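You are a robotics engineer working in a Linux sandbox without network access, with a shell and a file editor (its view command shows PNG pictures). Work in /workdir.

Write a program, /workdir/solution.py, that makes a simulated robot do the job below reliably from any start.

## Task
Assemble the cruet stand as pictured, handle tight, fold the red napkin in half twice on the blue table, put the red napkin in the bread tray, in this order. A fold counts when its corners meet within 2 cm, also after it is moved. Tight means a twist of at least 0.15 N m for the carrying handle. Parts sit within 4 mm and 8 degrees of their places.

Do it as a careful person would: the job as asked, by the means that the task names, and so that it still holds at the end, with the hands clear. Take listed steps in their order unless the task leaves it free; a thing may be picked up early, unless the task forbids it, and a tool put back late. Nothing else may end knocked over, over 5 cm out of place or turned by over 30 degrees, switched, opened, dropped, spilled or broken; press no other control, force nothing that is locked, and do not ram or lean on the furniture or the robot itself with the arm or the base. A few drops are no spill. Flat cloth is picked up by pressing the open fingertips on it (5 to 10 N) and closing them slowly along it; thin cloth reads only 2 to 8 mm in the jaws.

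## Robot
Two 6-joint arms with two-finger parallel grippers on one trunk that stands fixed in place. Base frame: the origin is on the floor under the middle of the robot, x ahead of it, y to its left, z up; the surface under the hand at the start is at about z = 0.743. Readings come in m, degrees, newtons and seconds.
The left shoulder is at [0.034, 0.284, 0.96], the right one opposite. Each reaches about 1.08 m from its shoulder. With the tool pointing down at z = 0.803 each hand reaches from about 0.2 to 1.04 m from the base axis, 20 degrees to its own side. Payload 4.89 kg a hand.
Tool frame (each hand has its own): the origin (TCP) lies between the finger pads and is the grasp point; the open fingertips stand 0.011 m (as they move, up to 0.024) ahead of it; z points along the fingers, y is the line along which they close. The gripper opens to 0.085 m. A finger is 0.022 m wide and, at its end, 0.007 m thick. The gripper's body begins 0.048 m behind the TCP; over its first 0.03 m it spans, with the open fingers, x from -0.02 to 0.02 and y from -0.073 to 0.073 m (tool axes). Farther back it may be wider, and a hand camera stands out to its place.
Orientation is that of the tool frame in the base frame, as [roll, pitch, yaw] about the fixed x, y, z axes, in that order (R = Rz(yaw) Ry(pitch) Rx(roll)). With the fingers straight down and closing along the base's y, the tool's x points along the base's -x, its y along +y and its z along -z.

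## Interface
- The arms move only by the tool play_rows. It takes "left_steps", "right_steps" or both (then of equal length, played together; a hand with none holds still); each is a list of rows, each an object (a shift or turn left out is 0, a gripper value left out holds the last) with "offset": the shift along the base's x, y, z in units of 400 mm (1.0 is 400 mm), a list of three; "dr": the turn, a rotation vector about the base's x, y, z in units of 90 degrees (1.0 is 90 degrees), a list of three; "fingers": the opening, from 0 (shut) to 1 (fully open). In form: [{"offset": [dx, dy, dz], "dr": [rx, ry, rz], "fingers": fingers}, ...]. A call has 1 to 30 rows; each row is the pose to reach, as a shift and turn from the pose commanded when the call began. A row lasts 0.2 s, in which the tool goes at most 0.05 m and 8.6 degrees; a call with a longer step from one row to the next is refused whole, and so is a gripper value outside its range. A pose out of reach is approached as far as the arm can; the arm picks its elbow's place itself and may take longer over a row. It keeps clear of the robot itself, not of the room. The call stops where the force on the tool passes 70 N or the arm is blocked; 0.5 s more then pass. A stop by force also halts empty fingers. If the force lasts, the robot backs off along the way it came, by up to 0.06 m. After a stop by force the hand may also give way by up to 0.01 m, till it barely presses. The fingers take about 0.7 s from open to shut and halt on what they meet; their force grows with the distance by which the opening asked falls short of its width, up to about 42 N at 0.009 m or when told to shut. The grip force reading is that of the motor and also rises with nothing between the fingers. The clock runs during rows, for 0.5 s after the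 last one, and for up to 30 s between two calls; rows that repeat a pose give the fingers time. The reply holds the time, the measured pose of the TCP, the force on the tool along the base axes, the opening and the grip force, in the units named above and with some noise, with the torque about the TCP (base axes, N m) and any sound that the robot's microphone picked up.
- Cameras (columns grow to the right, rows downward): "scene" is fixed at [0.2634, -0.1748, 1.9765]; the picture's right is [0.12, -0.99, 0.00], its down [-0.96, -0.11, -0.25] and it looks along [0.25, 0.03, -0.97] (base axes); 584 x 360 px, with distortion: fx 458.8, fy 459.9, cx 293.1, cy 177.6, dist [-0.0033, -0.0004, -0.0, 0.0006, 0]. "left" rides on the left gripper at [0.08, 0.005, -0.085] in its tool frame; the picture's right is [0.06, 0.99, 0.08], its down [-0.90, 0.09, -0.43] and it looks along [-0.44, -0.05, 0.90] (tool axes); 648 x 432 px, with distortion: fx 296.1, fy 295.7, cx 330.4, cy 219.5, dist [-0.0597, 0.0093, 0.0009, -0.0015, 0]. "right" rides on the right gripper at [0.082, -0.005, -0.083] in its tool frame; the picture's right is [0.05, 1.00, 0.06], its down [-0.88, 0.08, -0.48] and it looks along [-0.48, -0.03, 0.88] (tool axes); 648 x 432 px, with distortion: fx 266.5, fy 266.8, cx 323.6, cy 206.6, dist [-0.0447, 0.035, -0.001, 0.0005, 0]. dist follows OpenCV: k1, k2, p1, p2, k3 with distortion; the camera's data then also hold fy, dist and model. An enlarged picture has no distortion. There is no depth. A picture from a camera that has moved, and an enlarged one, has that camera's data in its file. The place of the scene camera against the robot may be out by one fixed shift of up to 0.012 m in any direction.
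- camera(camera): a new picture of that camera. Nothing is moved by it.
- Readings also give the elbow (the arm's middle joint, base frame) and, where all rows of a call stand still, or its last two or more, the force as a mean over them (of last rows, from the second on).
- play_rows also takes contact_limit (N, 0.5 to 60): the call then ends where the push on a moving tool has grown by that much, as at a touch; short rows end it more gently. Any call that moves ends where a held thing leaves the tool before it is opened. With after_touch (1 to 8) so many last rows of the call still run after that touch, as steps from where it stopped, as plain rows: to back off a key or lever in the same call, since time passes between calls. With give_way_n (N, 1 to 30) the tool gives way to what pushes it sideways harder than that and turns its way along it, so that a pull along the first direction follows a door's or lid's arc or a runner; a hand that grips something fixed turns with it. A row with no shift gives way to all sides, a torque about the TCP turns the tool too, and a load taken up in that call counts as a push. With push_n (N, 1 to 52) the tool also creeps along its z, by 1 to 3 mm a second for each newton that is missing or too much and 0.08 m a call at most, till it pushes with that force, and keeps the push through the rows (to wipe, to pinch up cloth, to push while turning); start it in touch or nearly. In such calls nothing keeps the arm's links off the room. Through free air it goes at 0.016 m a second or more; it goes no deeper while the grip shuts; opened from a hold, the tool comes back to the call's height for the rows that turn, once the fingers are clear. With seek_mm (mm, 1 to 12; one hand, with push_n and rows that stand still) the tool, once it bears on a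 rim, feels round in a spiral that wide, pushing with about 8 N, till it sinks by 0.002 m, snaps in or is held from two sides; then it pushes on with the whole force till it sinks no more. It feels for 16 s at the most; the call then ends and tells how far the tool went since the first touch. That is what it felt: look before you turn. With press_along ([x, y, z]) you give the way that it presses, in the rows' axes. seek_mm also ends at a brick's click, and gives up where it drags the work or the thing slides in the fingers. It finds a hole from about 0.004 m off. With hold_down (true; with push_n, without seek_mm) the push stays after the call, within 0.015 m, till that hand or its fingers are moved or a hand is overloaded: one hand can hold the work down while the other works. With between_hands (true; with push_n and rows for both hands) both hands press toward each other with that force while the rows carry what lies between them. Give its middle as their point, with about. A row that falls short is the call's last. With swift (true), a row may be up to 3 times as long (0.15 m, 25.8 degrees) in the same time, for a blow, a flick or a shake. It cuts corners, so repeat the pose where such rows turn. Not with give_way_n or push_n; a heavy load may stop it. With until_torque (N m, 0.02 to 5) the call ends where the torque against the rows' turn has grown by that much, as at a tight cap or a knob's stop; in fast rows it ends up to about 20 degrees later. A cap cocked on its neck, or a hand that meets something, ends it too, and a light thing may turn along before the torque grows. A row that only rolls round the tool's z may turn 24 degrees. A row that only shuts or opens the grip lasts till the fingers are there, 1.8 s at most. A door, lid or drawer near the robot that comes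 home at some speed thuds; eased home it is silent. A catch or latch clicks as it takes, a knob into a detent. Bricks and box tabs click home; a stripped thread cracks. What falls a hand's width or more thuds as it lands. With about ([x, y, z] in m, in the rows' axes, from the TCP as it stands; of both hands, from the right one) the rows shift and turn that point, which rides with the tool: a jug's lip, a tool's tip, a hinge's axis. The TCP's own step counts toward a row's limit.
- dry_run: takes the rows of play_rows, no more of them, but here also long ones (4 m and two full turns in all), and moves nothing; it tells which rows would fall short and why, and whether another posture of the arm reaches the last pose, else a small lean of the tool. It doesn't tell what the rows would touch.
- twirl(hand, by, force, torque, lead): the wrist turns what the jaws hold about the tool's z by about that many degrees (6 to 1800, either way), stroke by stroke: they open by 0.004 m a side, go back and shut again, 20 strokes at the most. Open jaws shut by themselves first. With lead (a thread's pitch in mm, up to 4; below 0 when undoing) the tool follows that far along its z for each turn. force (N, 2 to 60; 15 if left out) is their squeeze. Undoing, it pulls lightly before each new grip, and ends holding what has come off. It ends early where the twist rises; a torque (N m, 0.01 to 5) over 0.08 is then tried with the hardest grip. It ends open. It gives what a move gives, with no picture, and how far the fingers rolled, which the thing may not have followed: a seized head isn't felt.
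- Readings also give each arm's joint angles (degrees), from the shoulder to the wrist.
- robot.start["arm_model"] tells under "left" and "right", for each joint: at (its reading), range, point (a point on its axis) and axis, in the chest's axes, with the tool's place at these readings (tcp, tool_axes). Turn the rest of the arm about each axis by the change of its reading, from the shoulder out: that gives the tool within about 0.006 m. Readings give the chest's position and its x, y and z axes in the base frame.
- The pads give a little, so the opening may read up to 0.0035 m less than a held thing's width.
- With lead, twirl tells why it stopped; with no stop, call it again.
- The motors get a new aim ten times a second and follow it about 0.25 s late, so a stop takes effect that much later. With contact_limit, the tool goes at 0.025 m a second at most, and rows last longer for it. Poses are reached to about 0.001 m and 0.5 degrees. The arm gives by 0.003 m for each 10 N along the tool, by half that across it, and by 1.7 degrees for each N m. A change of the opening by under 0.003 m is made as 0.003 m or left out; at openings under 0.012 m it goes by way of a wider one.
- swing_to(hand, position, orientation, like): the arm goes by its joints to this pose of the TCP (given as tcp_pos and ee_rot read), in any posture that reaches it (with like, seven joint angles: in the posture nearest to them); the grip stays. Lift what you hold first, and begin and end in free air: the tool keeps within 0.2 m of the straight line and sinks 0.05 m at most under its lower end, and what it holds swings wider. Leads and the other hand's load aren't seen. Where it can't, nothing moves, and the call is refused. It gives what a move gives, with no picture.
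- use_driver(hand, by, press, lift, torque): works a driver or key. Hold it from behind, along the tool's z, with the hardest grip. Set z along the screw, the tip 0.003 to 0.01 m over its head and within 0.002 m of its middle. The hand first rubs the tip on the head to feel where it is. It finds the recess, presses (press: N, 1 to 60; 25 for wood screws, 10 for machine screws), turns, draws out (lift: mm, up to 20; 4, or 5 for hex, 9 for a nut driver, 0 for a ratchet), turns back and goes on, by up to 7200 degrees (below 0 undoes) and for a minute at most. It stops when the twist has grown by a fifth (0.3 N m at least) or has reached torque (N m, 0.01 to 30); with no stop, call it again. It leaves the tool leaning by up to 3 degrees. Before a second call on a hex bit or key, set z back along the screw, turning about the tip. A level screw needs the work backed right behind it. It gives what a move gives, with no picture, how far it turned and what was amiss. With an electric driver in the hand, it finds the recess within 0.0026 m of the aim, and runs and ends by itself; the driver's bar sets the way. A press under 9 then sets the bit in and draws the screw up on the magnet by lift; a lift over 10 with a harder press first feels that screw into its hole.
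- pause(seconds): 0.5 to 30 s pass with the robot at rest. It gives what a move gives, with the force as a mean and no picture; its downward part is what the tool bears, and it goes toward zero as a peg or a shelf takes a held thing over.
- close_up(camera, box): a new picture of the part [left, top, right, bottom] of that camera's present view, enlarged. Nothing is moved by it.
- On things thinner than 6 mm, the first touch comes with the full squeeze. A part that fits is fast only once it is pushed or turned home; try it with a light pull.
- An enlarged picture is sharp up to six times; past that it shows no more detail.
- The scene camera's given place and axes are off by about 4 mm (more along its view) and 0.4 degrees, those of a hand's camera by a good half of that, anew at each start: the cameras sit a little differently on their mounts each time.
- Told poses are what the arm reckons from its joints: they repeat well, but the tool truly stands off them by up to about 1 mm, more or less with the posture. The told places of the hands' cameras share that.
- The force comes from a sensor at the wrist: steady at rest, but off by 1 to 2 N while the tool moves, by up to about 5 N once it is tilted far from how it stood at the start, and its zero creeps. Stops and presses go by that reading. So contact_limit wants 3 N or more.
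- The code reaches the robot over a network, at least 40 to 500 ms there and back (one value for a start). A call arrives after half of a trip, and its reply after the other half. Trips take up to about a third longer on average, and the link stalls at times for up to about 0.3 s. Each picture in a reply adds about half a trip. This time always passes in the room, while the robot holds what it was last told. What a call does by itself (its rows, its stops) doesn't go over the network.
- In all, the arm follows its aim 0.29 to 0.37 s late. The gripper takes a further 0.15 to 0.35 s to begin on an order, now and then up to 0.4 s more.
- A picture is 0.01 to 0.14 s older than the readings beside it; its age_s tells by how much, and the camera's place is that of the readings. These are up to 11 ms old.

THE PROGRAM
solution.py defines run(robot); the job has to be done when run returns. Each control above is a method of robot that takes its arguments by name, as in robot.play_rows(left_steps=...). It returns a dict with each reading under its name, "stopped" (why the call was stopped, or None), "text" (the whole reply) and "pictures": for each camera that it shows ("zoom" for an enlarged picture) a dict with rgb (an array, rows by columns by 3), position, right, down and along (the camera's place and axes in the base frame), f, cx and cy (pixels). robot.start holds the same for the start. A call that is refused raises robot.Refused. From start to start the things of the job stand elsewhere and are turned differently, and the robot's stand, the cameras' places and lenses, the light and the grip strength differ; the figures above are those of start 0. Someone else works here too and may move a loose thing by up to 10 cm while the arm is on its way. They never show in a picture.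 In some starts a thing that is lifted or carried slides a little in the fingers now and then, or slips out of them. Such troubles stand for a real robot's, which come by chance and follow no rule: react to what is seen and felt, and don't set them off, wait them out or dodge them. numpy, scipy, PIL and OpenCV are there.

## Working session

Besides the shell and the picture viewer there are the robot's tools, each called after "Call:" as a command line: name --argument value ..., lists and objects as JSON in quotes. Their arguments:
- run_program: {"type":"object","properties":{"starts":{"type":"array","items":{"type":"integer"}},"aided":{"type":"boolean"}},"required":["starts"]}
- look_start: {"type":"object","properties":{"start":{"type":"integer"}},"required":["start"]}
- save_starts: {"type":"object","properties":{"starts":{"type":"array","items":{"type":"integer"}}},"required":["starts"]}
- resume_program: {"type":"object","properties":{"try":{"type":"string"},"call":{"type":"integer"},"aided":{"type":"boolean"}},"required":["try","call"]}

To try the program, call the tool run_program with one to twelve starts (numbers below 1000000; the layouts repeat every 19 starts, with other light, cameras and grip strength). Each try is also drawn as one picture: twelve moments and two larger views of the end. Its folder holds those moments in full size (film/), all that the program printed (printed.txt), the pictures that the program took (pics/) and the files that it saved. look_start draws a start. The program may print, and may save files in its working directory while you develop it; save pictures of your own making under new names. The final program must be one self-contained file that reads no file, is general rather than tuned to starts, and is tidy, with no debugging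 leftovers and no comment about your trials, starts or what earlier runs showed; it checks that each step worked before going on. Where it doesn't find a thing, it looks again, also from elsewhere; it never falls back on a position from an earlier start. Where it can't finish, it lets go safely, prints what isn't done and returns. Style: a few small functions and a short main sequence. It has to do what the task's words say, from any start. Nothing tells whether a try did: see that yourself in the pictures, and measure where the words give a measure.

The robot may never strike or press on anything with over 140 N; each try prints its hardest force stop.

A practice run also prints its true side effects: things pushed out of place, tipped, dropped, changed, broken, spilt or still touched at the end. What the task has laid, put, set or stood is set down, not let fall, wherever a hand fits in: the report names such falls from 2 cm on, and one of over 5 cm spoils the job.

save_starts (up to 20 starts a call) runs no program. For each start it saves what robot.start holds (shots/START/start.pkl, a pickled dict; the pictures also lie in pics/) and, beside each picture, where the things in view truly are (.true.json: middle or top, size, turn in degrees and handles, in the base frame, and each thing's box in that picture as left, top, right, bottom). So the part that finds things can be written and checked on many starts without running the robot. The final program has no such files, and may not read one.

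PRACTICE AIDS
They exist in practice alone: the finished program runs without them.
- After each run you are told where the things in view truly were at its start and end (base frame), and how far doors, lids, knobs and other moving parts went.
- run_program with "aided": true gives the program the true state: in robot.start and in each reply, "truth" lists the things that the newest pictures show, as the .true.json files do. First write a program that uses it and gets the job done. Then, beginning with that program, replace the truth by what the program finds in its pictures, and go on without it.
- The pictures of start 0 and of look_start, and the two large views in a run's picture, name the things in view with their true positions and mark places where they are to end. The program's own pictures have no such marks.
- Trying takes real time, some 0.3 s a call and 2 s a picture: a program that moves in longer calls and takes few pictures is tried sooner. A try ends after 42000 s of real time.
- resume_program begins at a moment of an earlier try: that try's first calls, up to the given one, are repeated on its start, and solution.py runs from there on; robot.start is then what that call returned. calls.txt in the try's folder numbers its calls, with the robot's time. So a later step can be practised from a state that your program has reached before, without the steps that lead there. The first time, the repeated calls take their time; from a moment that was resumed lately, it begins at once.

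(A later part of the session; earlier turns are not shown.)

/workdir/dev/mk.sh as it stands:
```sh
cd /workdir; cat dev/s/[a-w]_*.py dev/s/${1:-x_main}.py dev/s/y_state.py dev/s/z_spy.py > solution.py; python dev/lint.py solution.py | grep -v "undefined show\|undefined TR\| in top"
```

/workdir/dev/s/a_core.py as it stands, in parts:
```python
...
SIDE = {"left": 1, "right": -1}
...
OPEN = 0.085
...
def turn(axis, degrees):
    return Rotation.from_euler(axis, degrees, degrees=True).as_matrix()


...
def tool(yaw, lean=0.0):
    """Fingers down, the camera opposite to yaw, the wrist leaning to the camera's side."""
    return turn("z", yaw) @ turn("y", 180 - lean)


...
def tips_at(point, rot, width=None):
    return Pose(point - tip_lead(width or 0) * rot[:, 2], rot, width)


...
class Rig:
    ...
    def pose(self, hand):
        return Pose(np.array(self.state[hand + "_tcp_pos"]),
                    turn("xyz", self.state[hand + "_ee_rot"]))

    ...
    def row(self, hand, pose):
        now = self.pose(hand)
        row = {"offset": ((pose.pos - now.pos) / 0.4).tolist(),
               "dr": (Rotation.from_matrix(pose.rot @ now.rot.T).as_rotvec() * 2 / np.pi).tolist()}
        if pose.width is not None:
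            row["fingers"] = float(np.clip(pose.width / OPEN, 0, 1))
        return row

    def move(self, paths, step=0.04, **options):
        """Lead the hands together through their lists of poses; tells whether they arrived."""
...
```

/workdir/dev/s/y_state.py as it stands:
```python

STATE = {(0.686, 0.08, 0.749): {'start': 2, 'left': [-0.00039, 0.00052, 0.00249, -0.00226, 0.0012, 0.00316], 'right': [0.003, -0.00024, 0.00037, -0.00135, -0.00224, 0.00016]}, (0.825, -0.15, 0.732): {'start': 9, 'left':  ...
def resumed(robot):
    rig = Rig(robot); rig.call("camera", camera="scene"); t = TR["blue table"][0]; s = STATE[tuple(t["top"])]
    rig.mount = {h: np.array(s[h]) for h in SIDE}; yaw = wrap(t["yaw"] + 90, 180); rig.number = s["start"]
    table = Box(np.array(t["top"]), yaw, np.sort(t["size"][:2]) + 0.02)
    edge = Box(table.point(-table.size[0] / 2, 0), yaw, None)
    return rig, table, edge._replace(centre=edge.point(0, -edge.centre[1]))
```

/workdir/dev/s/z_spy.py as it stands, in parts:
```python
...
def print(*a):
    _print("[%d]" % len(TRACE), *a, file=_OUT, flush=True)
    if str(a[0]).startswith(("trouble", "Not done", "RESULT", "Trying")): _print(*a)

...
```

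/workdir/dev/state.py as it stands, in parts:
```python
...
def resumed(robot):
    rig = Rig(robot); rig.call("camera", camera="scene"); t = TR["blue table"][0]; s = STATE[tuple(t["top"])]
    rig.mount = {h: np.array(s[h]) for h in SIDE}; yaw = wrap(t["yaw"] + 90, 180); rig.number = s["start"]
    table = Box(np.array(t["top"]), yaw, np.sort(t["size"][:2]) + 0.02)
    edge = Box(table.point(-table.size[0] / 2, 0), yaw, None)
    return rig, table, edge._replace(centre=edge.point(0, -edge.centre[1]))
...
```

View /workdir/v/a.jpg

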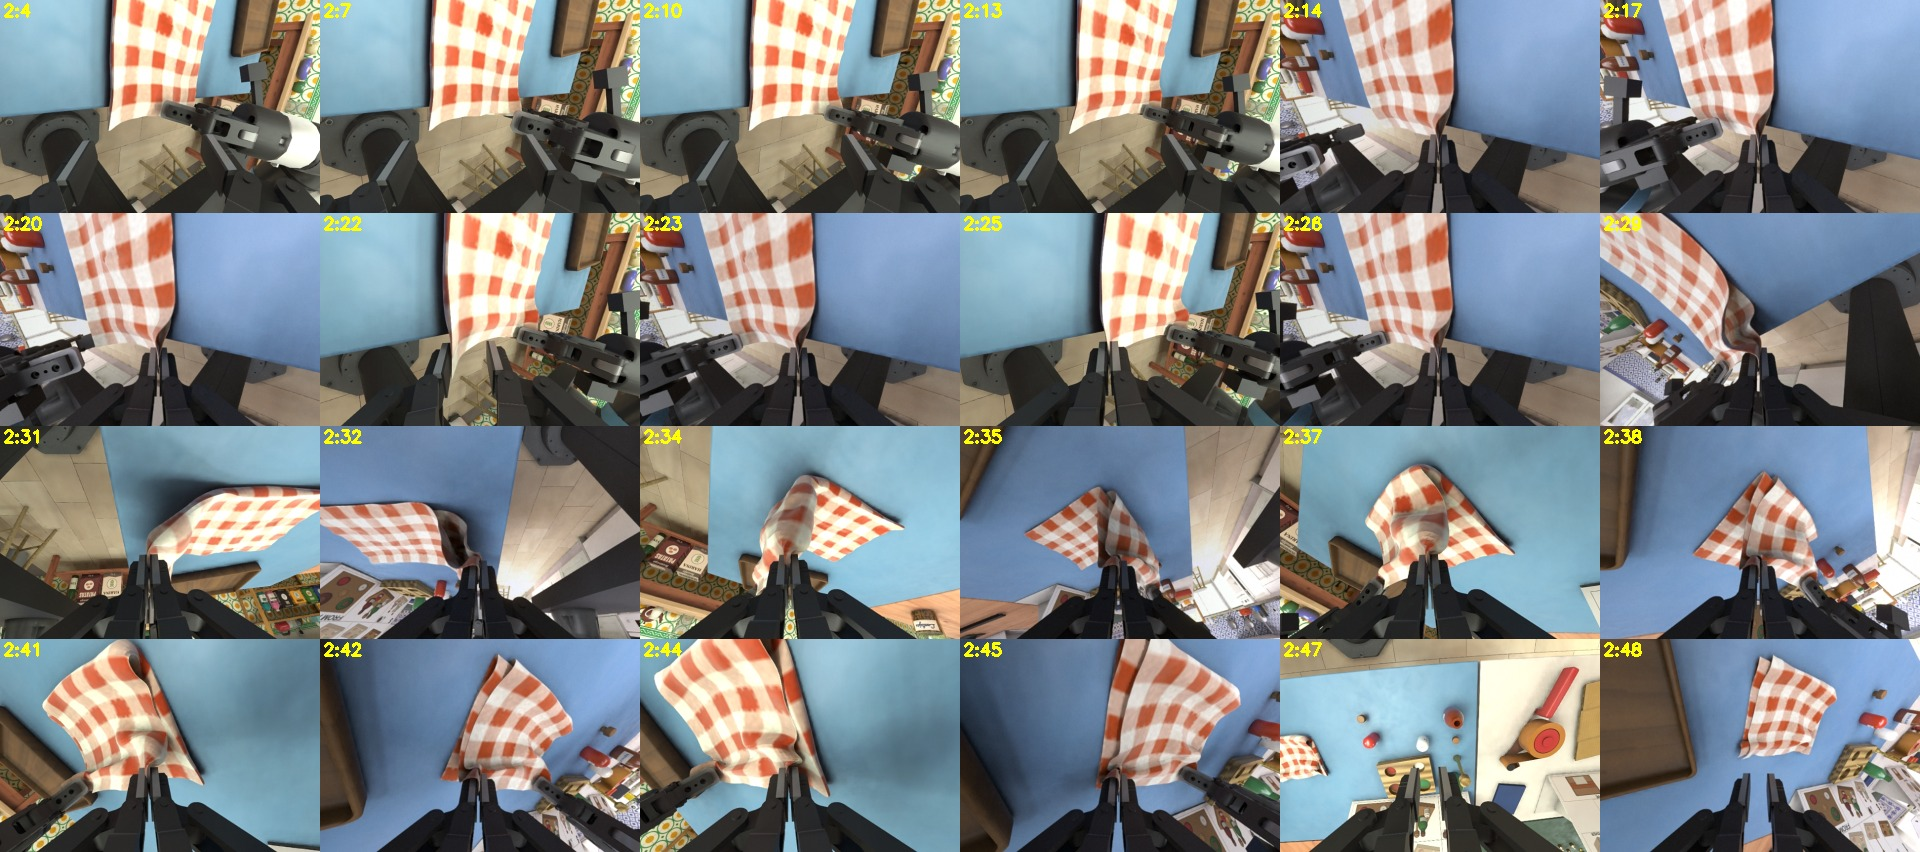

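```bash
cd /workdir; for d in runs/021* runs/022* runs/023*; do echo == $d; cut -c1-330 $d/printed.txt | head -22; done; cat dev/e10.py dev/e11.py | head -50
```

```text
== runs/021_start7
[1.0, -4.4, 0.0, 131.9, 147.5, 60.7, -143.9] [1.0, -4.4, 0.0, 131.8, 147.3, 60.5, -144.0]
0.365 0.08 b10 b08   .   .   . | b06 b05   .   .   . | b02 b01   .   .   .
0.365 -0.02 b08 b07 b05   .   . | b06 b04 b02   .   . | b02 b01   .   .   .
0.365 -0.08 b10 b10 b08 b06 j04 | b07 b07 b05 b03   . | b02 b01   .   .   .
0.365 -0.14 b13 b12 b11 b08 j11 | b11 b10 b09 b05 j08 | b07 b06 b04 b01 j05
0.365 -0.21 b16 b15 b14 j13 j15 | b15 b14 b12 j11 j14 | b13 b12 b10 j08 j12
0.43 0.08   .   .   .   .   . |   .   .   .   .   . |   .   .   .   .   .
0.43 -0.02   .   .   .   .   . |   .   .   .   .   . |   .   .   .   .   .
0.43 -0.08 b03   .   .   . j02 | b02   .   .   .   . |   .   .   .   .   .
0.43 -0.14 b08 b07 b04 j03 j09 | b05 b04 b01   . j06 |   .   .   .   . j04
0.43 -0.21 b10 b08 j06 j10 j13 | b07 b05 j02 j08 j12 | b04 b02   . j05 j10
L (0.79, -0.34) o10   .   .   . |   .   .   .   . |   .   .   . j02 | j03 j02 j03 j04
L (0.7, -0.41) o24 o20   .   . | o25 o22 o14   . | o25 o22 o17   . | o26 o22 o19 o16
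L (0.6, -0.44) o18 o18 o21 o20 | o21 o23 o23 o22 | o26 o26 o25 o23 | o29 o28 o27 o26
L (0.37, 0.14) b10 b09 b08 j05 | b06 b06 b05 j01 |   .   .   .   . |   .   .   .   .
L (0.37, 0.06) b04 b03 b02   . |   .   .   .   . |   .   .   .   . |   .   .   .   .
L (0.43, -0.08) b01   .   .   . |   .   .   .   . |   .   .   .   . |   .   .   .   .
== runs/022_start12
(0.032, 70, 40, None, 0.04)
f1 21.4 [[-30,0,-2],[-25,-4,0],[298,5,1],[292,14,0]] max 328 0.0448 0.0456 
ROUTE 34.5 0.007 None []
scooped 34.5 [[-9,-25,20],[-2,-28,22],[305,-27,-4],[303,-16,-5]] max 314 0.0019 0.0024 
hang 41.3 [[-28,0,284],[-22,-4,286],[16,-7,0],[1,21,0]] max 289 0.0019 0.0019 
half 46.3 [[152,0,171],[158,-5,173],[16,-11,0],[6,12,1]] max 230 0.0019 0.0019 
laid 50.9 [[16,0,33],[22,-4,36],[20,-22,0],[10,1,1]] max 40 0.0019 0.0019 
ROUTE 56.1 0.006 None []
let 56.1 [[8,0,2],[13,-2,4],[21,-18,0],[9,7,0]] max 28 0.0216 0.0221 
fold MAX 28 0.28
ROUTE 70.6 0.006 None []
t scooped 70.6 [[21,-23,-2],[26,-25,0],[34,-41,-4],[22,-16,-4]] max 28 0.0 0.0 
ROUTE 71.9 0.448 stopped in row 3 (left hand): the held thing left the tool; the commanded pose is now the measured one []
t hang 71.9 [[10,-23,-31],[15,-25,-29],[24,-41,-33],[11,-16,-33]] max 28 0.0 0.0 stopped in row 3 (left hand): the held thing left the tool; the commanded pose is now the measured one
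Traceback (most recent call last):
  File "solution.py", line 84, in run
    try: main(b)
         ~~~~^^^
== runs/022_start2
(0.032, 72, 44, None, 0.05)
f1 26.9 [[-32,0,-2],[-25,-5,1],[298,4,2],[289,9,1]] max 330 0.0447 0.0452 
ROUTE 37.0 0.004 None []
ROUTE 40.6 0.009 None []
scooped 40.6 [[-9,-22,22],[-1,-27,24],[312,-27,1],[308,-20,0]] max 322 0.004 0.0065 
ROUTE 42.1 0.248 stopped in row 3 (right hand): the force on the tool passed its limit at 99 N (the readings are from after the stop); the commanded pose is now the measured one []
hang 42.1 [[-25,0,23],[-16,-5,27],[290,-13,2],[285,-6,1]] max 316 0.002 0.0025 stopped in row 3 (right hand): the force on the tool passed its limit at 99 N (the readings are from after the stop); the commanded pose is now the me
half 50.5 [[152,0,156],[161,-7,160],[193,-8,2],[189,0,1]] max 162 0.002 0.002 
laid 56.7 [[191,0,26],[200,-6,30],[205,-19,1],[189,-14,1]] max 34 0.002 0.002 
let 60.7 [[185,0,7],[191,-6,9],[205,-11,1],[189,-6,1]] max 24 0.022 0.022 
fold MAX 24 0.25
ROUTE 69.7 0.02 None ["left hand out of reach, approached as far as the arm can: row 6 (row 6: the arm would meet the robot's body; short by 0.02 m and 2.0 degrees)"]
ROUTE 70.7 0.099 None ["left hand out of reach, approached as far as the arm can: row 1 (row 1: the arm would meet the robot's body; short by 0.014 m and 0.0 degrees)"]
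t scooped 75.1 [[200,-19,3],[206,-25,5],[221,-30,-3],[204,-25,-3]] max 24 0.0 0.0 
Traceback (most recent call last):
  File "solution.py", line 84, in run
    try: main(b)
         ~~~~^^^
== runs/022_start5
(0.032, 70, 42, (20, 52), 0.05)
f1 27.6 [[-31,0,-4],[-24,-2,2],[298,5,2],[290,10,1]] max 329 0.0449 0.0452 
ROUTE 42.0 0.008 None []
scooped 42.0 [[-9,-25,21],[-2,-28,23],[305,-28,-4],[302,-21,-5]] max 315 0.002 0.0023 
hang 48.9 [[-29,0,273],[-25,-7,267],[-11,-8,-46],[-16,9,-49]] max 322 0.0016 0.002 
half 54.1 [[152,0,159],[155,-7,153],[-15,-15,-47],[-21,0,-47]] max 269 0.0016 0.002 
trim 55.6 [[170,0,160],[174,-8,154],[-12,-13,-47],[-17,1,-47]] max 279 0.0016 0.002 
laid 60.6 [[-9,0,35],[-1,-3,37],[-15,-17,-46],[-18,-4,-46]] max 85 0.002 0.002 
ROUTE 65.7 0.006 None []
let 65.7 [[-20,0,2],[-12,-3,6],[-14,-8,-47],[-20,-1,-46]] max 53 0.0218 0.0218 
fold MAX 53 0.25
ROUTE 80.5 0.008 None []
t scooped 80.5 [[2,-24,20],[7,-27,24],[9,-1,-4],[4,5,-8]] max 45 0.0035 0.0059 
t hang 89.6 [[-1,-34,7],[11,-34,1],[2,-2,-8],[1,6,-7]] max 42 0.0027 0.0031 
ROUTE 93.0 0.078 None ['right hand out of reach, approached as far as the arm can: row 13 (row 13: joint 6 at its end (1 is at the shoulder); short by 0.009 m and 7.0 degrees)']
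t laid 93.0 [[6,-31,14],[17,-29,11],[6,-3,-7],[2,5,-8]] max 42 0.0027 0.0031 
ROUTE 97.2 0.051 None ['right hand out of reach, approached as far as the arm can: row 9 (row 9: joint 6 at its end (1 is at the shoulder); short by 0.011 m and 1.0 degrees)']
t let 97.2 [[-10,-75,11],[-5,-70,9],[-30,-64,19],[-18,-71,20]] max 27 0.0215 0.0218 
tray MAX 27 0.2
== runs/022_start9
(0.036, 65, 35, (20, 52), 0.06)
f1 27.6 [[-34,0,-6],[-27,-7,0],[296,3,2],[286,8,1]] max 329 0.0448 0.0452 
ROUTE 39.3 0.026 stopped in row 6 (right hand): the force on the tool passed its limit at 83 N (the readings are from after the stop); the commanded pose is now the measured one []
scooped 39.3 [[-25,-45,-1],[-19,-52,5],[304,-42,7],[295,-38,6]] max 329 0.052 0.07 stopped in row 6 (right hand): the force on the tool passed its limit at 83 N (the readings are from after the stop); the commanded pose is now the me
ROUTE 40.9 0.245 stopped in row 4 (left hand): the force on the tool passed its limit at 84 N (the readings are from after the stop); the commanded pose is now the measured one []
hang 40.9 [[-34,0,10],[-26,-7,12],[296,2,2],[286,7,1]] max 329 0.0584 0.0652 stopped in row 4 (left hand): the force on the tool passed its limit at 84 N (the readings are from after the stop); the commanded pose is now the mea
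half 49.5 [[-33,0,-6],[-27,-5,0],[296,3,2],[286,8,1]] max 328 0.0568 0.0648 
ROUTE 57.2 0.115 stopped in row 30 (left hand): the arm was blocked (forearm on something outside); the commanded pose is now the measured one []
laid 57.2 [[-33,0,-6],[-27,-5,0],[296,3,2],[286,8,1]] max 328 0.0568 0.0648 stopped in row 30 (left hand): the arm was blocked (forearm on something outside); the commanded pose is now the measured one
let 61.5 [[-33,0,-6],[-27,-5,0],[296,3,2],[286,8,1]] max 328 0.0216 0.0216 
fold MAX 328 0.52
ROUTE 73.9 0.022 stopped in row 7 (left hand): the force on the tool passed its limit at 76 N (the readings are from after the stop); the commanded pose is now the measured one []
t scooped 73.9 [[-17,-41,9],[-11,-47,10],[309,-43,-9],[300,-38,-10]] max 327 0.0608 0.0416 stopped in row 7 (left hand): the force on the tool passed its limit at 76 N (the readings are from after the stop); the commanded pose is now the mea
ROUTE 82.3 0.096 None ['left hand out of reach, approached as far as the arm can: row 1 (row 1: joint 3 at its end (1 is at the shoulder); short by 0.008 m and 0.0 degrees)']
t hang 82.3 [[-313,249,-218],[-307,245,-211],[16,252,-210],[7,256,-211]] max 328 0.0643 0.0404 
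ROUTE 83.8 0.199 None ['left hand out of reach, approached as far as the arm can: row 3 (row 3: joint 3 at its end (1 is at the shoulder); short by 0.011 m and 0.0 degrees)']
t laid 83.8 [[-303,267,-192],[-298,262,-185],[26,269,-184],[16,273,-185]] max 328 0.0643 0.0404 
ROUTE 86.0 0.079 None ['left hand out of reach, approached as far as the arm can: row 4 (row 4: joint 3 at its end (1 is at the shoulder); short by 0.007 m and 0.0 degrees)']
t let 86.0 [[-277,278,-6],[-272,273,1],[51,280,2],[42,285,1]] max 328 0.022 0.0224 
tray MAX 328 0.52
== runs/023_start5
(0.05, 0.04, 0.06) left err [ 0.5  0.4 -0.4] F [-0.3 -0.5  2. ] arm(tool) [ 0.022 -0.039 -0.072] Ftool [-0.  2. -1.] 0.0608 
(0.05, 0.04, 0.06) right err [ 0.3  0.4 -0. ] F [-1.6 -0.6  1. ] arm(tool) [ 0.046 -0.015 -0.041] Ftool [-1. -0. -1.] 0.0601 
(0.045, -0.015, 0.06) left err [ 0.3 -0.1 -0.3] F [-0.6  0.7  1.9] arm(tool) [ 0.014 -0.005 -0.005] Ftool [-0.  1. -2.] 0.0608 
(0.045, -0.015, 0.06) right err [ 0.2 -0.9 -0.3] F [-1.6 -1.   0.7] arm(tool) [ 0.052 -0.032 -0.05 ] Ftool [-1.  0. -2.] 0.0601 
(0.045, -0.03, 0.06) left err [ 0.1 -0.3 -0.1] F [-0.3  1.   1.5] arm(tool) [-0.019  0.006  0.001] Ftool [ 0.  0. -2.] 0.0608 
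(0.045, -0.03, 0.06) right err [-0.1  0.2  0.1] F [-1.5 -1.   1. ] arm(tool) [ 0.046 -0.021 -0.031] Ftool [-1.  0. -2.] 0.0601 
(0, -0.034, 0.06) left err [-1.6  0.9  0.2] F [-4.9  3.   2.3] arm(tool) [ 0.007 -0.023  0.002] Ftool [-3. -1. -5.] 0.0612 
(0, -0.034, 0.06) right err [-2.4 -0.6  0.1] F [-7.5 -5.6  1. ] arm(tool) [ 0.022  0.019 -0.005] Ftool [-5.  4. -6.] 0.0608 
ROUTE 45.2 0.009 None []
(0, 0.002, 0.06) left err [-2.9 -2.8 -4.2] F [-12.6  -1.8 -10.7] arm(tool) [ 0.021 -0.02   0.009] Ftool [-12. -10.   5.] 0.0616 
(0, 0.002, 0.06) right err [-3.9  3.6 -6.7] F [-18.8   4.5 -15.6] arm(tool) [0.02  0.024 0.005] Ftool [-19.  13.   9.] 0.0612 
ROUTE 46.7 0.006 None []
(0, 0.003, 0.03) left err [-3.2 -2.2 -2.3] F [-19.6 -10.6 -15.7] arm(tool) [ 0.019 -0.011  0.024] Ftool [-22. -10.  13.] 0.0316 
(0, 0.003, 0.03) right err [-4.   3.1 -2.7] F [-30.   13.6 -22.8] arm(tool) [0.015 0.014 0.015] Ftool [-32.  15.  18.] 0.0316 
ROUTE 48.1 0.009 None []
(0, 0.003, 0.0) left err [ 6.3 -0.5  6.6] F [ -3.  -15.3   0.2] arm(tool) [ 0.006 -0.009  0.013] Ftool [-8.  9. 10.] 0.002 
(0, 0.003, 0.0) right err [-3.7  3.2 -0.8] F [-39.1  23.  -18.8] arm(tool) [0.011 0.006 0.022] Ftool [-44.   7.  20.] 0.0051 
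def cs(b,tag):
    if b.r["stopped"]: print(tag,gaps(b),b.r["stopped"])
V={2:(0.032,72,44,None,0.05),5:(0.032,70,42,(20,52),0.05),9:(0.036,65,35,(20,52),0.06),12:(0.032,70,40,None,0.04)}
def main(b):
    ov,Y,P,roll,l0=V[sid(b)]; print(V[sid(b)])
    f1(b,ov); f2(b,Y,P,roll,l0); look(b,"fold"); carry(b,Y,P,roll); look(b,"tray")
def rep(b,tag,G):
    for h in H:
        R=b.R(h); F=np.array(b.r[h+"_contact_force"]); M=np.array(b.r[h+"_moment"])
        print(tag,h,"err",np.round((b.p(h)-G[h][0])*1000,1),"F",F,"arm(tool)",np.round(R.T@np.cross(F,M)/max(F@F,1),3),"Ftool",np.round(R.T@F,0),b.w(h),(b.r["stopped"] or "")[:60])
def main(b):
    b.pic("right"); b.pic("scene")
    e,u,v=table(b); k=corners(b)[:2].mean(0); K={"right":k,"left":k+0.16*v}
    R={h:side(h,u,70,42) for h in H}; n={h:R[h][:,1]*np.sign(R[h][2,1]) for h in H}
    T={h:e+((K[h]-e)@v-SG[h]*0.025)*v-0.015*u for h in H}
    at=lambda h,o,z,w:(T[h]+o*unit(-R[h][:,2])+z*UP+n[h]*w/2-reach(w)*R[h][:,2],R[h],w)
    for o,z,w in ((0.05,0.04,0.06),(0.045,-0.015,0.06),(0.045,-0.03,0.06),(0,-0.034,0.06),(0,0.002,0.06),(0,0.003,0.03),(0,0.003,0.0)):
        G={h:at(h,o,z,w) for h in H}; route(b,{h:[G[h],G[h]] for h in H},0.01); rep(b,(o,z,w),G)
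    b.pic("right"); b.pic("left"); b.pic("scene")
```

```bash
cd /workdir; cat dev/e9.py; cat dev/e8.py | cut -c1-260; cut -c1-250 runs/020_start2/printed.txt | head -20
```

```text
import re
def main(b):
    b.pic("scene"); b.log.pop(); e,u,v=table(b); u=np.array([1.,0,0]); z0=0.731
    b.go2({h:(np.array([0.5,0.16*SG[h],z0+0.25]),side(h,u,60,55),0.05) for h in H})
    print(b.r["left_joint angles"],b.r["right_joint angles"])
    def test(h,p,R):
        t=b.robot.dry_run(**{h+"_steps":[b.row(h,*tip(np.array(p),R))]})["text"]
        m=re.search(r"short by ([\d.]+)",t)
        return "  ." if not m else ("b" if "body" in t else "j" if "joint " in t.split("short by")[0] else "o" if "other" in t.split("short by")[0] else "r")+"%02d"%min(99,round(float(m.group(1))*100))
    for x in (0.365,0.43):
      for y in (0.08,-0.02,-0.08,-0.14,-0.21):
        print(x,y," | ".join(" ".join(test("right",[x,y,z0-0.01],side("right",u,Y,P)) for Y in (45,55,65,75,85)) for P in (25,35,45)))
    for p in ((0.79,-0.34),(0.70,-0.41),(0.6,-0.44),(0.37,0.14),(0.37,0.06),(0.43,-0.08)):
        print("L",p," | ".join(" ".join(test("left",[*p,z0+0.02],side("left",u,Y,P)) for Y in (35,50,65,80)) for P in (35,45,55,65)))
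def cs(b,tag):
    if b.r["stopped"]: print(tag,gaps(b),b.r["stopped"])
def main(b):
    b.pic("scene"); b.log.pop(); e,u,v=table(b)
    b.go2({h:(np.array([0.45,0.2*SG[h],e[2]+0.25]),slant(h,u,20,30),None) for h in H})
    for x in (0.35,0.41):
      for y in (-0.13,0.02):
        for th,ln in ((45,20),(45,40),(60,20),(60,40),(75,30),(75,50)):
            G={h:tip(np.array([x,y+0.06*SG[h],e[2]-0.01]),slant(h,u,th,ln)) for h in H}
            r=b.robot.dry_run(**{h+"_steps":[b.row(h,*G[h])] for h in H}); print(x,y,th,ln,r["text"].split("\nt:")[0][:170].replace("\n"," | "))
    f1(b,0.028)
    k=corners(b)[:2].mean(0); K={"right":k,"left":k+0.157*v}
    b.go2({h:(K[h]+0.1*SG[h]*v+[0,0,0.2],slant(h,u,20,30),0.055) for h in H})
    G=scoop(b,K,55,35)
    b.go2({h:tip(G[h]+0.08*u+0.1*UP,slant(h,u,20,35)) for h in H},step=0.015); st4(b,"up",b.p("right")+0.024*b.R("right")[:,2])
    b.zoom("scene",b.t("red napkin")["centre"],0.15); b.pic("left"); b.pic("right")
0.35 -0.13 45 20 left hand would fall short: row 1 (row 1: the arm would meet the robot's body; short by 0.019 m and 1.0 degrees; no clear posture reaches the last pose from here; it does
0.35 -0.13 45 40 left hand would fall short: row 1 (row 1: the arm would meet the robot's body; short by 0.066 m and 4.0 degrees; no clear posture reaches the last pose from here; it does
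0.35 -0.13 60 20 left hand would fall short: row 1 (row 1: the arm would meet the robot's body; short by 0.082 m and 9.0 degrees; no clear posture reaches the last pose from here; it does
0.35 -0.13 60 40 left hand would fall short: row 1 (row 1: the arm would meet the robot's body; short by 0.106 m and 11.0 degrees; no clear posture reaches the last pose from here; it doe
0.35 -0.13 75 30 left hand would fall short: row 1 (row 1: the arm would meet the robot's body; short by 0.134 m and 20.0 degrees; no clear posture reaches the last pose from here) | right 
0.35 -0.13 75 50 left hand would fall short: row 1 (row 1: the arm would meet the robot's body; short by 0.139 m and 22.0 degrees; no clear posture reaches the last pose from here; it doe
0.35 0.02 45 20 left hand would fall short: row 1 (row 1: the arm would meet the robot's body; short by 0.02 m and 2.0 degrees; no clear posture reaches the last pose from here; it does 
0.35 0.02 45 40 left hand would fall short: row 1 (row 1: the arm would meet the robot's body; short by 0.16 m and 15.0 degrees; another posture of the arm reaches the last pose) | right h
0.35 0.02 60 20 left hand would fall short: row 1 (row 1: the arm would meet the robot's body; short by 0.078 m and 11.0 degrees; no clear posture reaches the last pose from here; it doe
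0.35 0.02 60 40 left hand would fall short: row 1 (row 1: the arm would meet the robot's body; short by 0.186 m and 26.0 degrees; no clear posture reaches the last pose from here; it doe
0.35 0.02 75 30 left hand would fall short: row 1 (row 1: the arm would meet the robot's body; short by 0.201 m and 36.0 degrees; no clear posture reaches the last pose from here; it doe
0.35 0.02 75 50 left hand would fall short: row 1 (row 1: the arm would meet the robot's body; short by 0.206 m and 40.0 degrees; no clear posture reaches the last pose from here; it doe
0.41 -0.13 45 20 left hand would fall short: row 1 (row 1: the arm would meet the robot's body; short by 0.014 m and 1.0 degrees; no clear posture reaches the last pose from here; it does
0.41 -0.13 45 40 left hand would fall short: row 1 (row 1: the arm would meet the robot's body; short by 0.018 m and 1.0 degrees; no clear posture reaches the last pose from here; it does
0.41 -0.13 60 20 left hand would fall short: row 1 (row 1: the arm would meet the robot's body; short by 0.076 m and 8.0 degrees; no clear posture reaches the last pose from here; it does
0.41 -0.13 60 40 left hand would fall short: row 1 (row 1: the arm would meet the robot's body; short by 0.082 m and 9.0 degrees; no clear posture reaches the last pose from here; it does
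0.41 -0.13 75 30 left hand would fall short: row 1 (row 1: the arm would meet the robot's body; short by 0.121 m and 18.0 degrees; no clear posture reaches the last pose from here; it doe
0.41 -0.13 75 50 left hand would fall short: row 1 (row 1: joint 4 at its end (1 is at the shoulder); short by 0.042 m and 7.0 degrees; another posture of the arm reaches the last pose) | r
0.41 0.02 45 20 left hand would fall short: row 1 (row 1: the arm would meet the robot's body; short by 0.017 m and 2.0 degrees; no clear posture reaches the last pose from here; it does
0.41 0.02 45 40 left hand would fall short: row 1 (row 1: the arm would meet the robot's body; short by 0.028 m and 3.0 degrees; no clear posture reaches the last pose from here; it does
```

```bash
cd /workdir; cat > dev/s/x_dry.py <<'EOF'

import re
def slanted(hand, yaw, lean, splay):
    return tool(yaw, lean) @ turn("x", SIDE[hand] * splay) @ turn("z", 90 * SIDE[hand])
def run(robot):
    rig, table, edge = resumed(robot)
    def lt(h, x, y, th, ln, back, up, w):
        rot = slanted(h, 0, th, ln)
        return tips_at(np.array([x - 0.005 - back, y + 0.068 * SIDE[h], 0.735 + up]) + w / 2 * rot[:, 1] * np.sign(rot[2, 1]), rot, w)
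    rig.move({h: [lt(h, 0.5, 0, 30, 20, 0, 0.2, OPEN)] for h in SIDE})
    print("RESULT", [(rig.pose(h).rot.round(2).tolist(), rig.state[h + "_joint angles"]) for h in SIDE])
    def test(P):
        t = robot.dry_run(**{h + "_steps": [rig.row(h, P[h])] for h in P})["text"]
        m = re.search(r"short by ([\d.]+)", t)
        return "   ." if not m else t[0] + ("b" if "body" in t else "j" if "joint " in t.split("short by")[0] else "o" if "other" in t.split("short by")[0] else "r") + "%02d" % min(99, round(float(m.group(1)) * 1000))
    for x, y in ((0.5, 0), (0.372, 0), (0.395, -0.05), (0.395, -0.145), (0.425, -0.17)):
        print("RESULT", x, y, " | ".join(" ".join(test({h: lt(h, x, y, th, ln, 0.035, -0.035, OPEN) for h in SIDE}) + test({h: lt(h, x, y, th, ln, 0, 0.004, 0) for h in SIDE}) for ln in (8, 13, 18)) for th in (30, 36, 42)))
EOF
sh dev/mk.sh x_dry
```

```text
unused: ['find_table', 'Kit', 'assemble', 'front_edge', 'fold_once', 'fold_again', 'turn_to_edge', 'find_tray', 'lay_in_tray'] lines 1223
```

Call:
resume_program --try "runs/034_start2" --call 49 --aided true

```text
start 2: the program ran to its end; ended at 123 s after 94 calls; force stops 0; side effects: none; picture: runs/036_start2/film.png
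truly, at the start (base frame, m): cruet stand middle [0.687, 0.37, 0.769], turned -83.0 degrees; oil cruet middle [0.705, 0.52, 0.798], turned 128.0 degrees; vinegar cruet middle [0.489, 0.51, 0.798], turned 34.0 degrees; salt pot middle [0.565, 0.426, 0.776], turned -132.0 degrees; paprika pot middle [0.548, 0.283, 0.776], turned 109.0 degrees; cork stopper middle [0.488, 0.265, 0.761], turned 48.0 degrees; cork stopper middle [0.562, 0.523, 0.761], turned 104.0 degrees; carrying handle middle [0.631, 0.531, 0.814], turned -127.0 degrees; red napkin middle [0.599, 0.043, 0.75], its own corners [[0.414, 0.189, 0.75], [0.454, -0.131, 0.75], [0.775, -0.097, 0.75], [0.735, 0.223, 0.75]], 100% lying open; blue table top [0.686, 0.08, 0.749], turned -87.0 degrees; bread tray inside top [0.628, -0.26, 0.754], turned -73.0 degrees; bread tray middle [0.628, -0.26, 0.762], turned -73.0 degrees
truly, at the end (base frame, m): cruet stand middle [0.687, 0.37, 0.769], turned -83.0 degrees; oil cruet middle [0.705, 0.52, 0.798], turned 128.0 degrees; vinegar cruet middle [0.489, 0.51, 0.798], turned 34.0 degrees; salt pot middle [0.565, 0.426, 0.776], turned -132.0 degrees; paprika pot middle [0.548, 0.283, 0.776], turned 109.0 degrees; cork stopper middle [0.488, 0.265, 0.761], turned 48.0 degrees; cork stopper middle [0.562, 0.523, 0.761], turned 104.0 degrees; carrying handle middle [0.631, 0.531, 0.814], turned -127.0 degrees; red napkin middle [0.522, 0.024, 0.751], its own corners [[0.362, -0.065, 0.742], [0.366, -0.068, 0.747], [0.687, -0.044, 0.751], [0.681, -0.034, 0.75]], 53% lying open; blue table top [0.686, 0.08, 0.749], turned -87.0 degrees; bread tray inside top [0.628, -0.26, 0.754], turned -73.0 degrees; bread tray middle [0.628, -0.26, 0.762], turned -73.0 degrees
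RESULT [([[0.17, 0.87, 0.47], [0.94, 0.0, -0.34], [-0.3, 0.5, -0.81]], [19.4, 8.1, 0.0, 126.5, 168.9, 80.5, -72.8]), ([[0.17, -0.86, 0.47], [-0.94, 0.0, 0.34], [-0.3, -0.5, -0.81]], [19.2, 8.0, 0.0, 126.7, 169.3, 80.3, -73.1])]
RESULT 0.5 0    .   .    .   .    .   . |    .   .    .   .    .   . |    .   .    .   .    .   .
RESULT 0.372 0    .   .    .   .    .   . |    .   .    .   . lb06   . | lb09   . lb19   . lb27lb07
RESULT 0.395 -0.05    .   .    .   .    .   . |    .   .    .   . rb04   . | lb07   . lb17   . lb23lb05
RESULT 0.395 -0.145    .rb06 rb18rb26 rb30rb42 | rb26rb21 rb39rb42 rb50rb56 | rb44rb39 lb12rb50 lb21lb03
RESULT 0.425 -0.17    .   . rb08rb08 rb19rb23 | rb21rb14 rb33rb28 rb43rb42 | rb41rb35 rb52rb46 rb61rb56
```

```bash
cd /workdir; ls; ls dev dev/s; wc -l dev/s/*; cat dev/mk.sh; cat dev/s/a_core.py
```

```text
dev
pics
runs
shots
solution.py
start0
v
dev:
base.py
c2.py
c3.py
c4.py
cloth.py
d_kit_old.py
e1.py
e10.py
e11.py
e12.py
e2.py
e3.py
e4.py
e5.py
e6.py
e7.py
e8.py
e9.py
ed.py
ids.py
lg.py
lint.py
mk.sh
mkid.py
mont.py
mounts.pkl
s
show.py
shown.py
state.py
t1.py
t10.py
t11.py
t12.py
t13.py
t14.py
t2.py
t3.py
t4.py
t5.py
t6.py
t7.py
t8.py
t9.py
tr.py

dev/s:
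a_core.py
b_see.py
c_table.py
d_kit.py
e_fit.py
f_cloth.py
x_cloth.py
x_collect.py
x_drop.py
x_dry.py
x_main.py
x_res.py
y_state.py
z_spy.py
  235 dev/s/a_core.py
  154 dev/s/b_see.py
   92 dev/s/c_table.py
  201 dev/s/d_kit.py
  279 dev/s/e_fit.py
  235 dev/s/f_cloth.py
   20 dev/s/x_cloth.py
   27 dev/s/x_collect.py
   22 dev/s/x_drop.py
   17 dev/s/x_dry.py
   10 dev/s/x_main.py
   14 dev/s/x_res.py
    8 dev/s/y_state.py
   56 dev/s/z_spy.py
 1370 total
cd /workdir; cat dev/s/[a-w]_*.py dev/s/${1:-x_main}.py dev/s/y_state.py dev/s/z_spy.py > solution.py; python dev/lint.py solution.py | grep -v "undefined show\|undefined TR\| in top"
"""Assemble the cruet stand, fold the napkin twice and lay it in the bread tray."""
from collections import namedtuple
from contextlib import suppress
from functools import partial
from itertools import product

import cv2
import numpy as np
from scipy import ndimage
from scipy.optimize import least_squares
from scipy.spatial.transform import Rotation

UP = np.array([0.0, 0.0, 1.0])
SIDE = {"left": 1, "right": -1}
SHOULDER = {hand: np.array([0.06, 0.42 * side, 0.96]) for hand, side in SIDE.items()}
OPEN = 0.085
Pose = namedtuple("Pose", "pos rot width", defaults=[None])


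class Failed(Exception):
    """A step did not work."""


# ---------------------------------------------------------------- geometry

def turn(axis, degrees):
    return Rotation.from_euler(axis, degrees, degrees=True).as_matrix()


def heading(vector):
    return np.degrees(np.arctan2(vector[1], vector[0]))


def towards(degrees):
    """Level unit vectors of these headings."""
    angle = np.radians(degrees)
    return np.stack([np.cos(angle), np.sin(angle), 0 * angle], -1)


def level(vector):
    return towards(heading(vector))


def span(vector):
    """Level length."""
    return np.linalg.norm(np.asarray(vector)[..., :2], axis=-1)


def wrap(degrees, period=360):
    return (degrees + period / 2) % period - period / 2


def at_height(point, z):
    return np.array([point[0], point[1], z])


def tool(yaw, lean=0.0):
    """Fingers down, the camera opposite to yaw, the wrist leaning to the camera's side."""
    return turn("z", yaw) @ turn("y", 180 - lean)


def tip_lead(width):
    """How far the fingertips stand ahead of the TCP."""
    return np.interp(width, [0, 0.02, 0.04, 0.06, 0.075, OPEN],
                     [0.024, 0.0238, 0.0222, 0.0187, 0.0148, 0.011])


def tips_at(point, rot, width=None):
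    return Pose(point - tip_lead(width or 0) * rot[:, 2], rot, width)


def posture(hand, pose):
    """The last joint's angle at a pose, and how much more the arm could stretch."""
    wrist = pose.pos - 0.243 * pose.rot[:, 2] - SHOULDER[hand]
    swing = np.degrees(np.arcsin(min(1, 0.133 / span(wrist))))
    across = towards(heading(wrist) + SIDE[hand] * swing + 90)
    link = np.cross(pose.rot[:, 2], across)
    arm = wrist - (wrist @ across) * across - 0.1 * link / np.linalg.norm(link)
    return wrap(90 - heading(across @ pose.rot)), 0.815 - np.linalg.norm(arm)


def within_reach(hand, pose, margin=0.004):
    angle, slack = posture(hand, pose)
    return abs(angle) < 168 and slack > margin


def drawn_in(hand, pose):
    """A pose on the way, drawn toward the shoulder if it lies beyond the arm's reach."""
    lack = max(0.002 - posture(hand, pose)[1], 0)
    return pose._replace(pos=pose.pos + 1.1 * lack * level(SHOULDER[hand] - pose.pos))


def blend(hand, start, end):
    """Poses between two, rolling the way that the wrist allows, and the angle turned."""
    axis = np.cross(start.rot[:, 2], end.rot[:, 2])
    tilt = np.arctan2(np.linalg.norm(axis), start.rot[:, 2] @ end.rot[:, 2])
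    axis *= tilt / max(np.linalg.norm(axis), 1e-9)

    def tilted(share):
        return Rotation.from_rotvec(share * axis).as_matrix() @ start.rot

    joint = posture(hand, end)[0] - posture(hand, start)[0]
    roll = joint + wrap(heading(end.rot[:, 0] @ tilted(1)) - joint)

    def between(share):
        return drawn_in(hand, Pose(start.pos + share * (end.pos - start.pos),
                                   tilted(share) @ turn("z", share * roll), end.width))

    return between, np.hypot(np.degrees(tilt), roll)


# ---------------------------------------------------------------- robot

class View:
    """A hand camera's picture, with a correction for how the camera sits on the hand."""

    def __init__(self, picture, rot, mount):
        self.picture, self.rot = picture, rot
        self.eye = picture["position"] + rot @ mount[:3]
        axes = np.array([picture[name] for name in ("right", "down", "along")])
        self.axes = Rotation.from_rotvec(rot @ mount[3:]).apply(axes)

    def pixels(self, points):
        lens = self.picture
        x, y, depth = np.moveaxis((points - self.eye) @ self.axes.T, -1, 0)
        x, y = np.clip([x, y] / np.maximum(depth, 1e-3), -2, 2)
        k1, k2, p1, p2, k3 = lens.get("dist", np.zeros(5))
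        r = x * x + y * y
        gain = 1 + r * (k1 + r * (k2 + r * k3)) + 2 * p1 * y + 2 * p2 * x
        return (lens["cx"] + lens["f"] * (x * gain + p2 * r),
                lens["cy"] + lens.get("fy", lens["f"]) * (y * gain + p1 * r))

    def colours(self, points):
        """Colours seen at a 2-D array of points; NaN outside the picture."""
        columns, rows = np.float32(self.pixels(points))
        return cv2.remap(np.float32(self.picture["rgb"]), columns, rows, cv2.INTER_LINEAR,
                         borderValue=(np.nan,) * 3)


class Rig:
    """The robot with its latest readings."""

    def __init__(self, robot):
        self.robot = robot
        self.state, self.heard = dict(robot.start), ""
        self.mount = {hand: np.zeros(6) for hand in SIDE}
        self.first = {hand: (self.look(hand), self.pose(hand)) for hand in SIDE}

    def call(self, name, **arguments):
        reply = getattr(self.robot, name)(**arguments)
        self.state.update(reply)
        self.heard += str(reply.get("heard", ""))
        return reply

    def pose(self, hand):
        return Pose(np.array(self.state[hand + "_tcp_pos"]),
                    turn("xyz", self.state[hand + "_ee_rot"]))

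    def tips(self, hand):
        """Where the fingertips are when they are shut."""
        pose = self.pose(hand)
        return pose.pos + tip_lead(0) * pose.rot[:, 2]

    def width(self, hand):
        return self.state[hand + "_gripper_width"]

    def eye(self, hand):
        """The camera's place in the tool frame."""
        view, pose = self.first[hand]
        return (view.eye - pose.pos) @ pose.rot

    def look(self, hand, point=None, radius=None):
        """A picture from a hand, enlarged round a point if one is given."""
        if point is None:
            picture = self.call("camera", camera=hand)["pictures"][hand]
        else:
            (view, then), now = self.first[hand], self.pose(hand)
            point = then.pos + then.rot @ now.rot.T @ (point - now.pos)
            columns, rows = view.pixels(point + radius * np.r_[view.axes, -view.axes])
            height, width = view.picture["rgb"].shape[:2]
            box = np.clip([columns.min(), rows.min(), columns.max(), rows.max()],
                          0, [width, height] * 2).astype(int)
            picture = self.call("close_up", camera=hand, box=box.tolist())["pictures"]["zoom"]
        return View(picture, self.pose(hand).rot, self.mount[hand])

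    def row(self, hand, pose):
        now = self.pose(hand)
        row = {"offset": ((pose.pos - now.pos) / 0.4).tolist(),
               "dr": (Rotation.from_matrix(pose.rot @ now.rot.T).as_rotvec() * 2 / np.pi).tolist()}
        if pose.width is not None:
            row["fingers"] = float(np.clip(pose.width / OPEN, 0, 1))
        return row

    def move(self, paths, step=0.04, **options):
        """Lead the hands together through their lists of poses; tells whether they arrived."""
        rows = [{hand: self.pose(hand) for hand in paths}]
        for goals in zip(*paths.values()):
            legs, count = {}, 1
            for hand, goal in zip(paths, goals):
                legs[hand], angle = blend(hand, rows[-1][hand], goal)
                length = np.linalg.norm(goal.pos - rows[-1][hand].pos)
                count = max(count, int(np.ceil(max(length / step, angle / 7.2))))
            rows += [{hand: legs[hand]((i + 1) / count) for hand in paths} for i in range(count)]
        return all(self.play(rows[i:i + 30], options) for i in range(1, len(rows), 30))

    def play(self, rows, options, tolerance=0.004):
        """Play rows of poses, and the last one once more if the hands end beside it."""
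        steps = {hand + "_steps": [self.row(hand, row[hand]) for row in rows] for hand in rows[0]}
        if self.call("play_rows", **steps, **options)["stopped"]:
            return False
        misses = [self.row(hand, goal) for hand, goal in rows[-1].items()]
        miss = max(np.linalg.norm([m["offset"], m["dr"]], axis=1) @ [0.4, 0.2] for m in misses)
        if tolerance < 0.008 and tolerance < miss < 0.018:
            return self.play(rows[-1:], options, 0.008)
        return miss < tolerance

    def go(self, hand, *poses, **options):
        return self.move({hand: poses}, **options)

    def shift(self, hand, offset, **options):
        now = self.pose(hand)
        return self.go(hand, Pose(now.pos + offset, now.rot), **options)

    def grip(self, hands, *widths, **options):
        rows = [{"fingers": float(np.clip(width / OPEN, 0, 1))} for width in widths]
        return self.call("play_rows", **{hand + "_steps": rows for hand in hands}, **options)


def camera_over(rig, hand, eye, yaw, lean):
    """The pose that puts a hand's camera at a place, turned round if the reach asks for it."""
    rots = [tool(yaw + more, lean) for more in sorted(range(-180, 180, 20), key=abs)]
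    for pose in (Pose(eye - rot @ rig.eye(hand), rot) for rot in rots):
        if within_reach(hand, pose, 0.015):
            return pose
    raise Failed("a view is out of reach")
```

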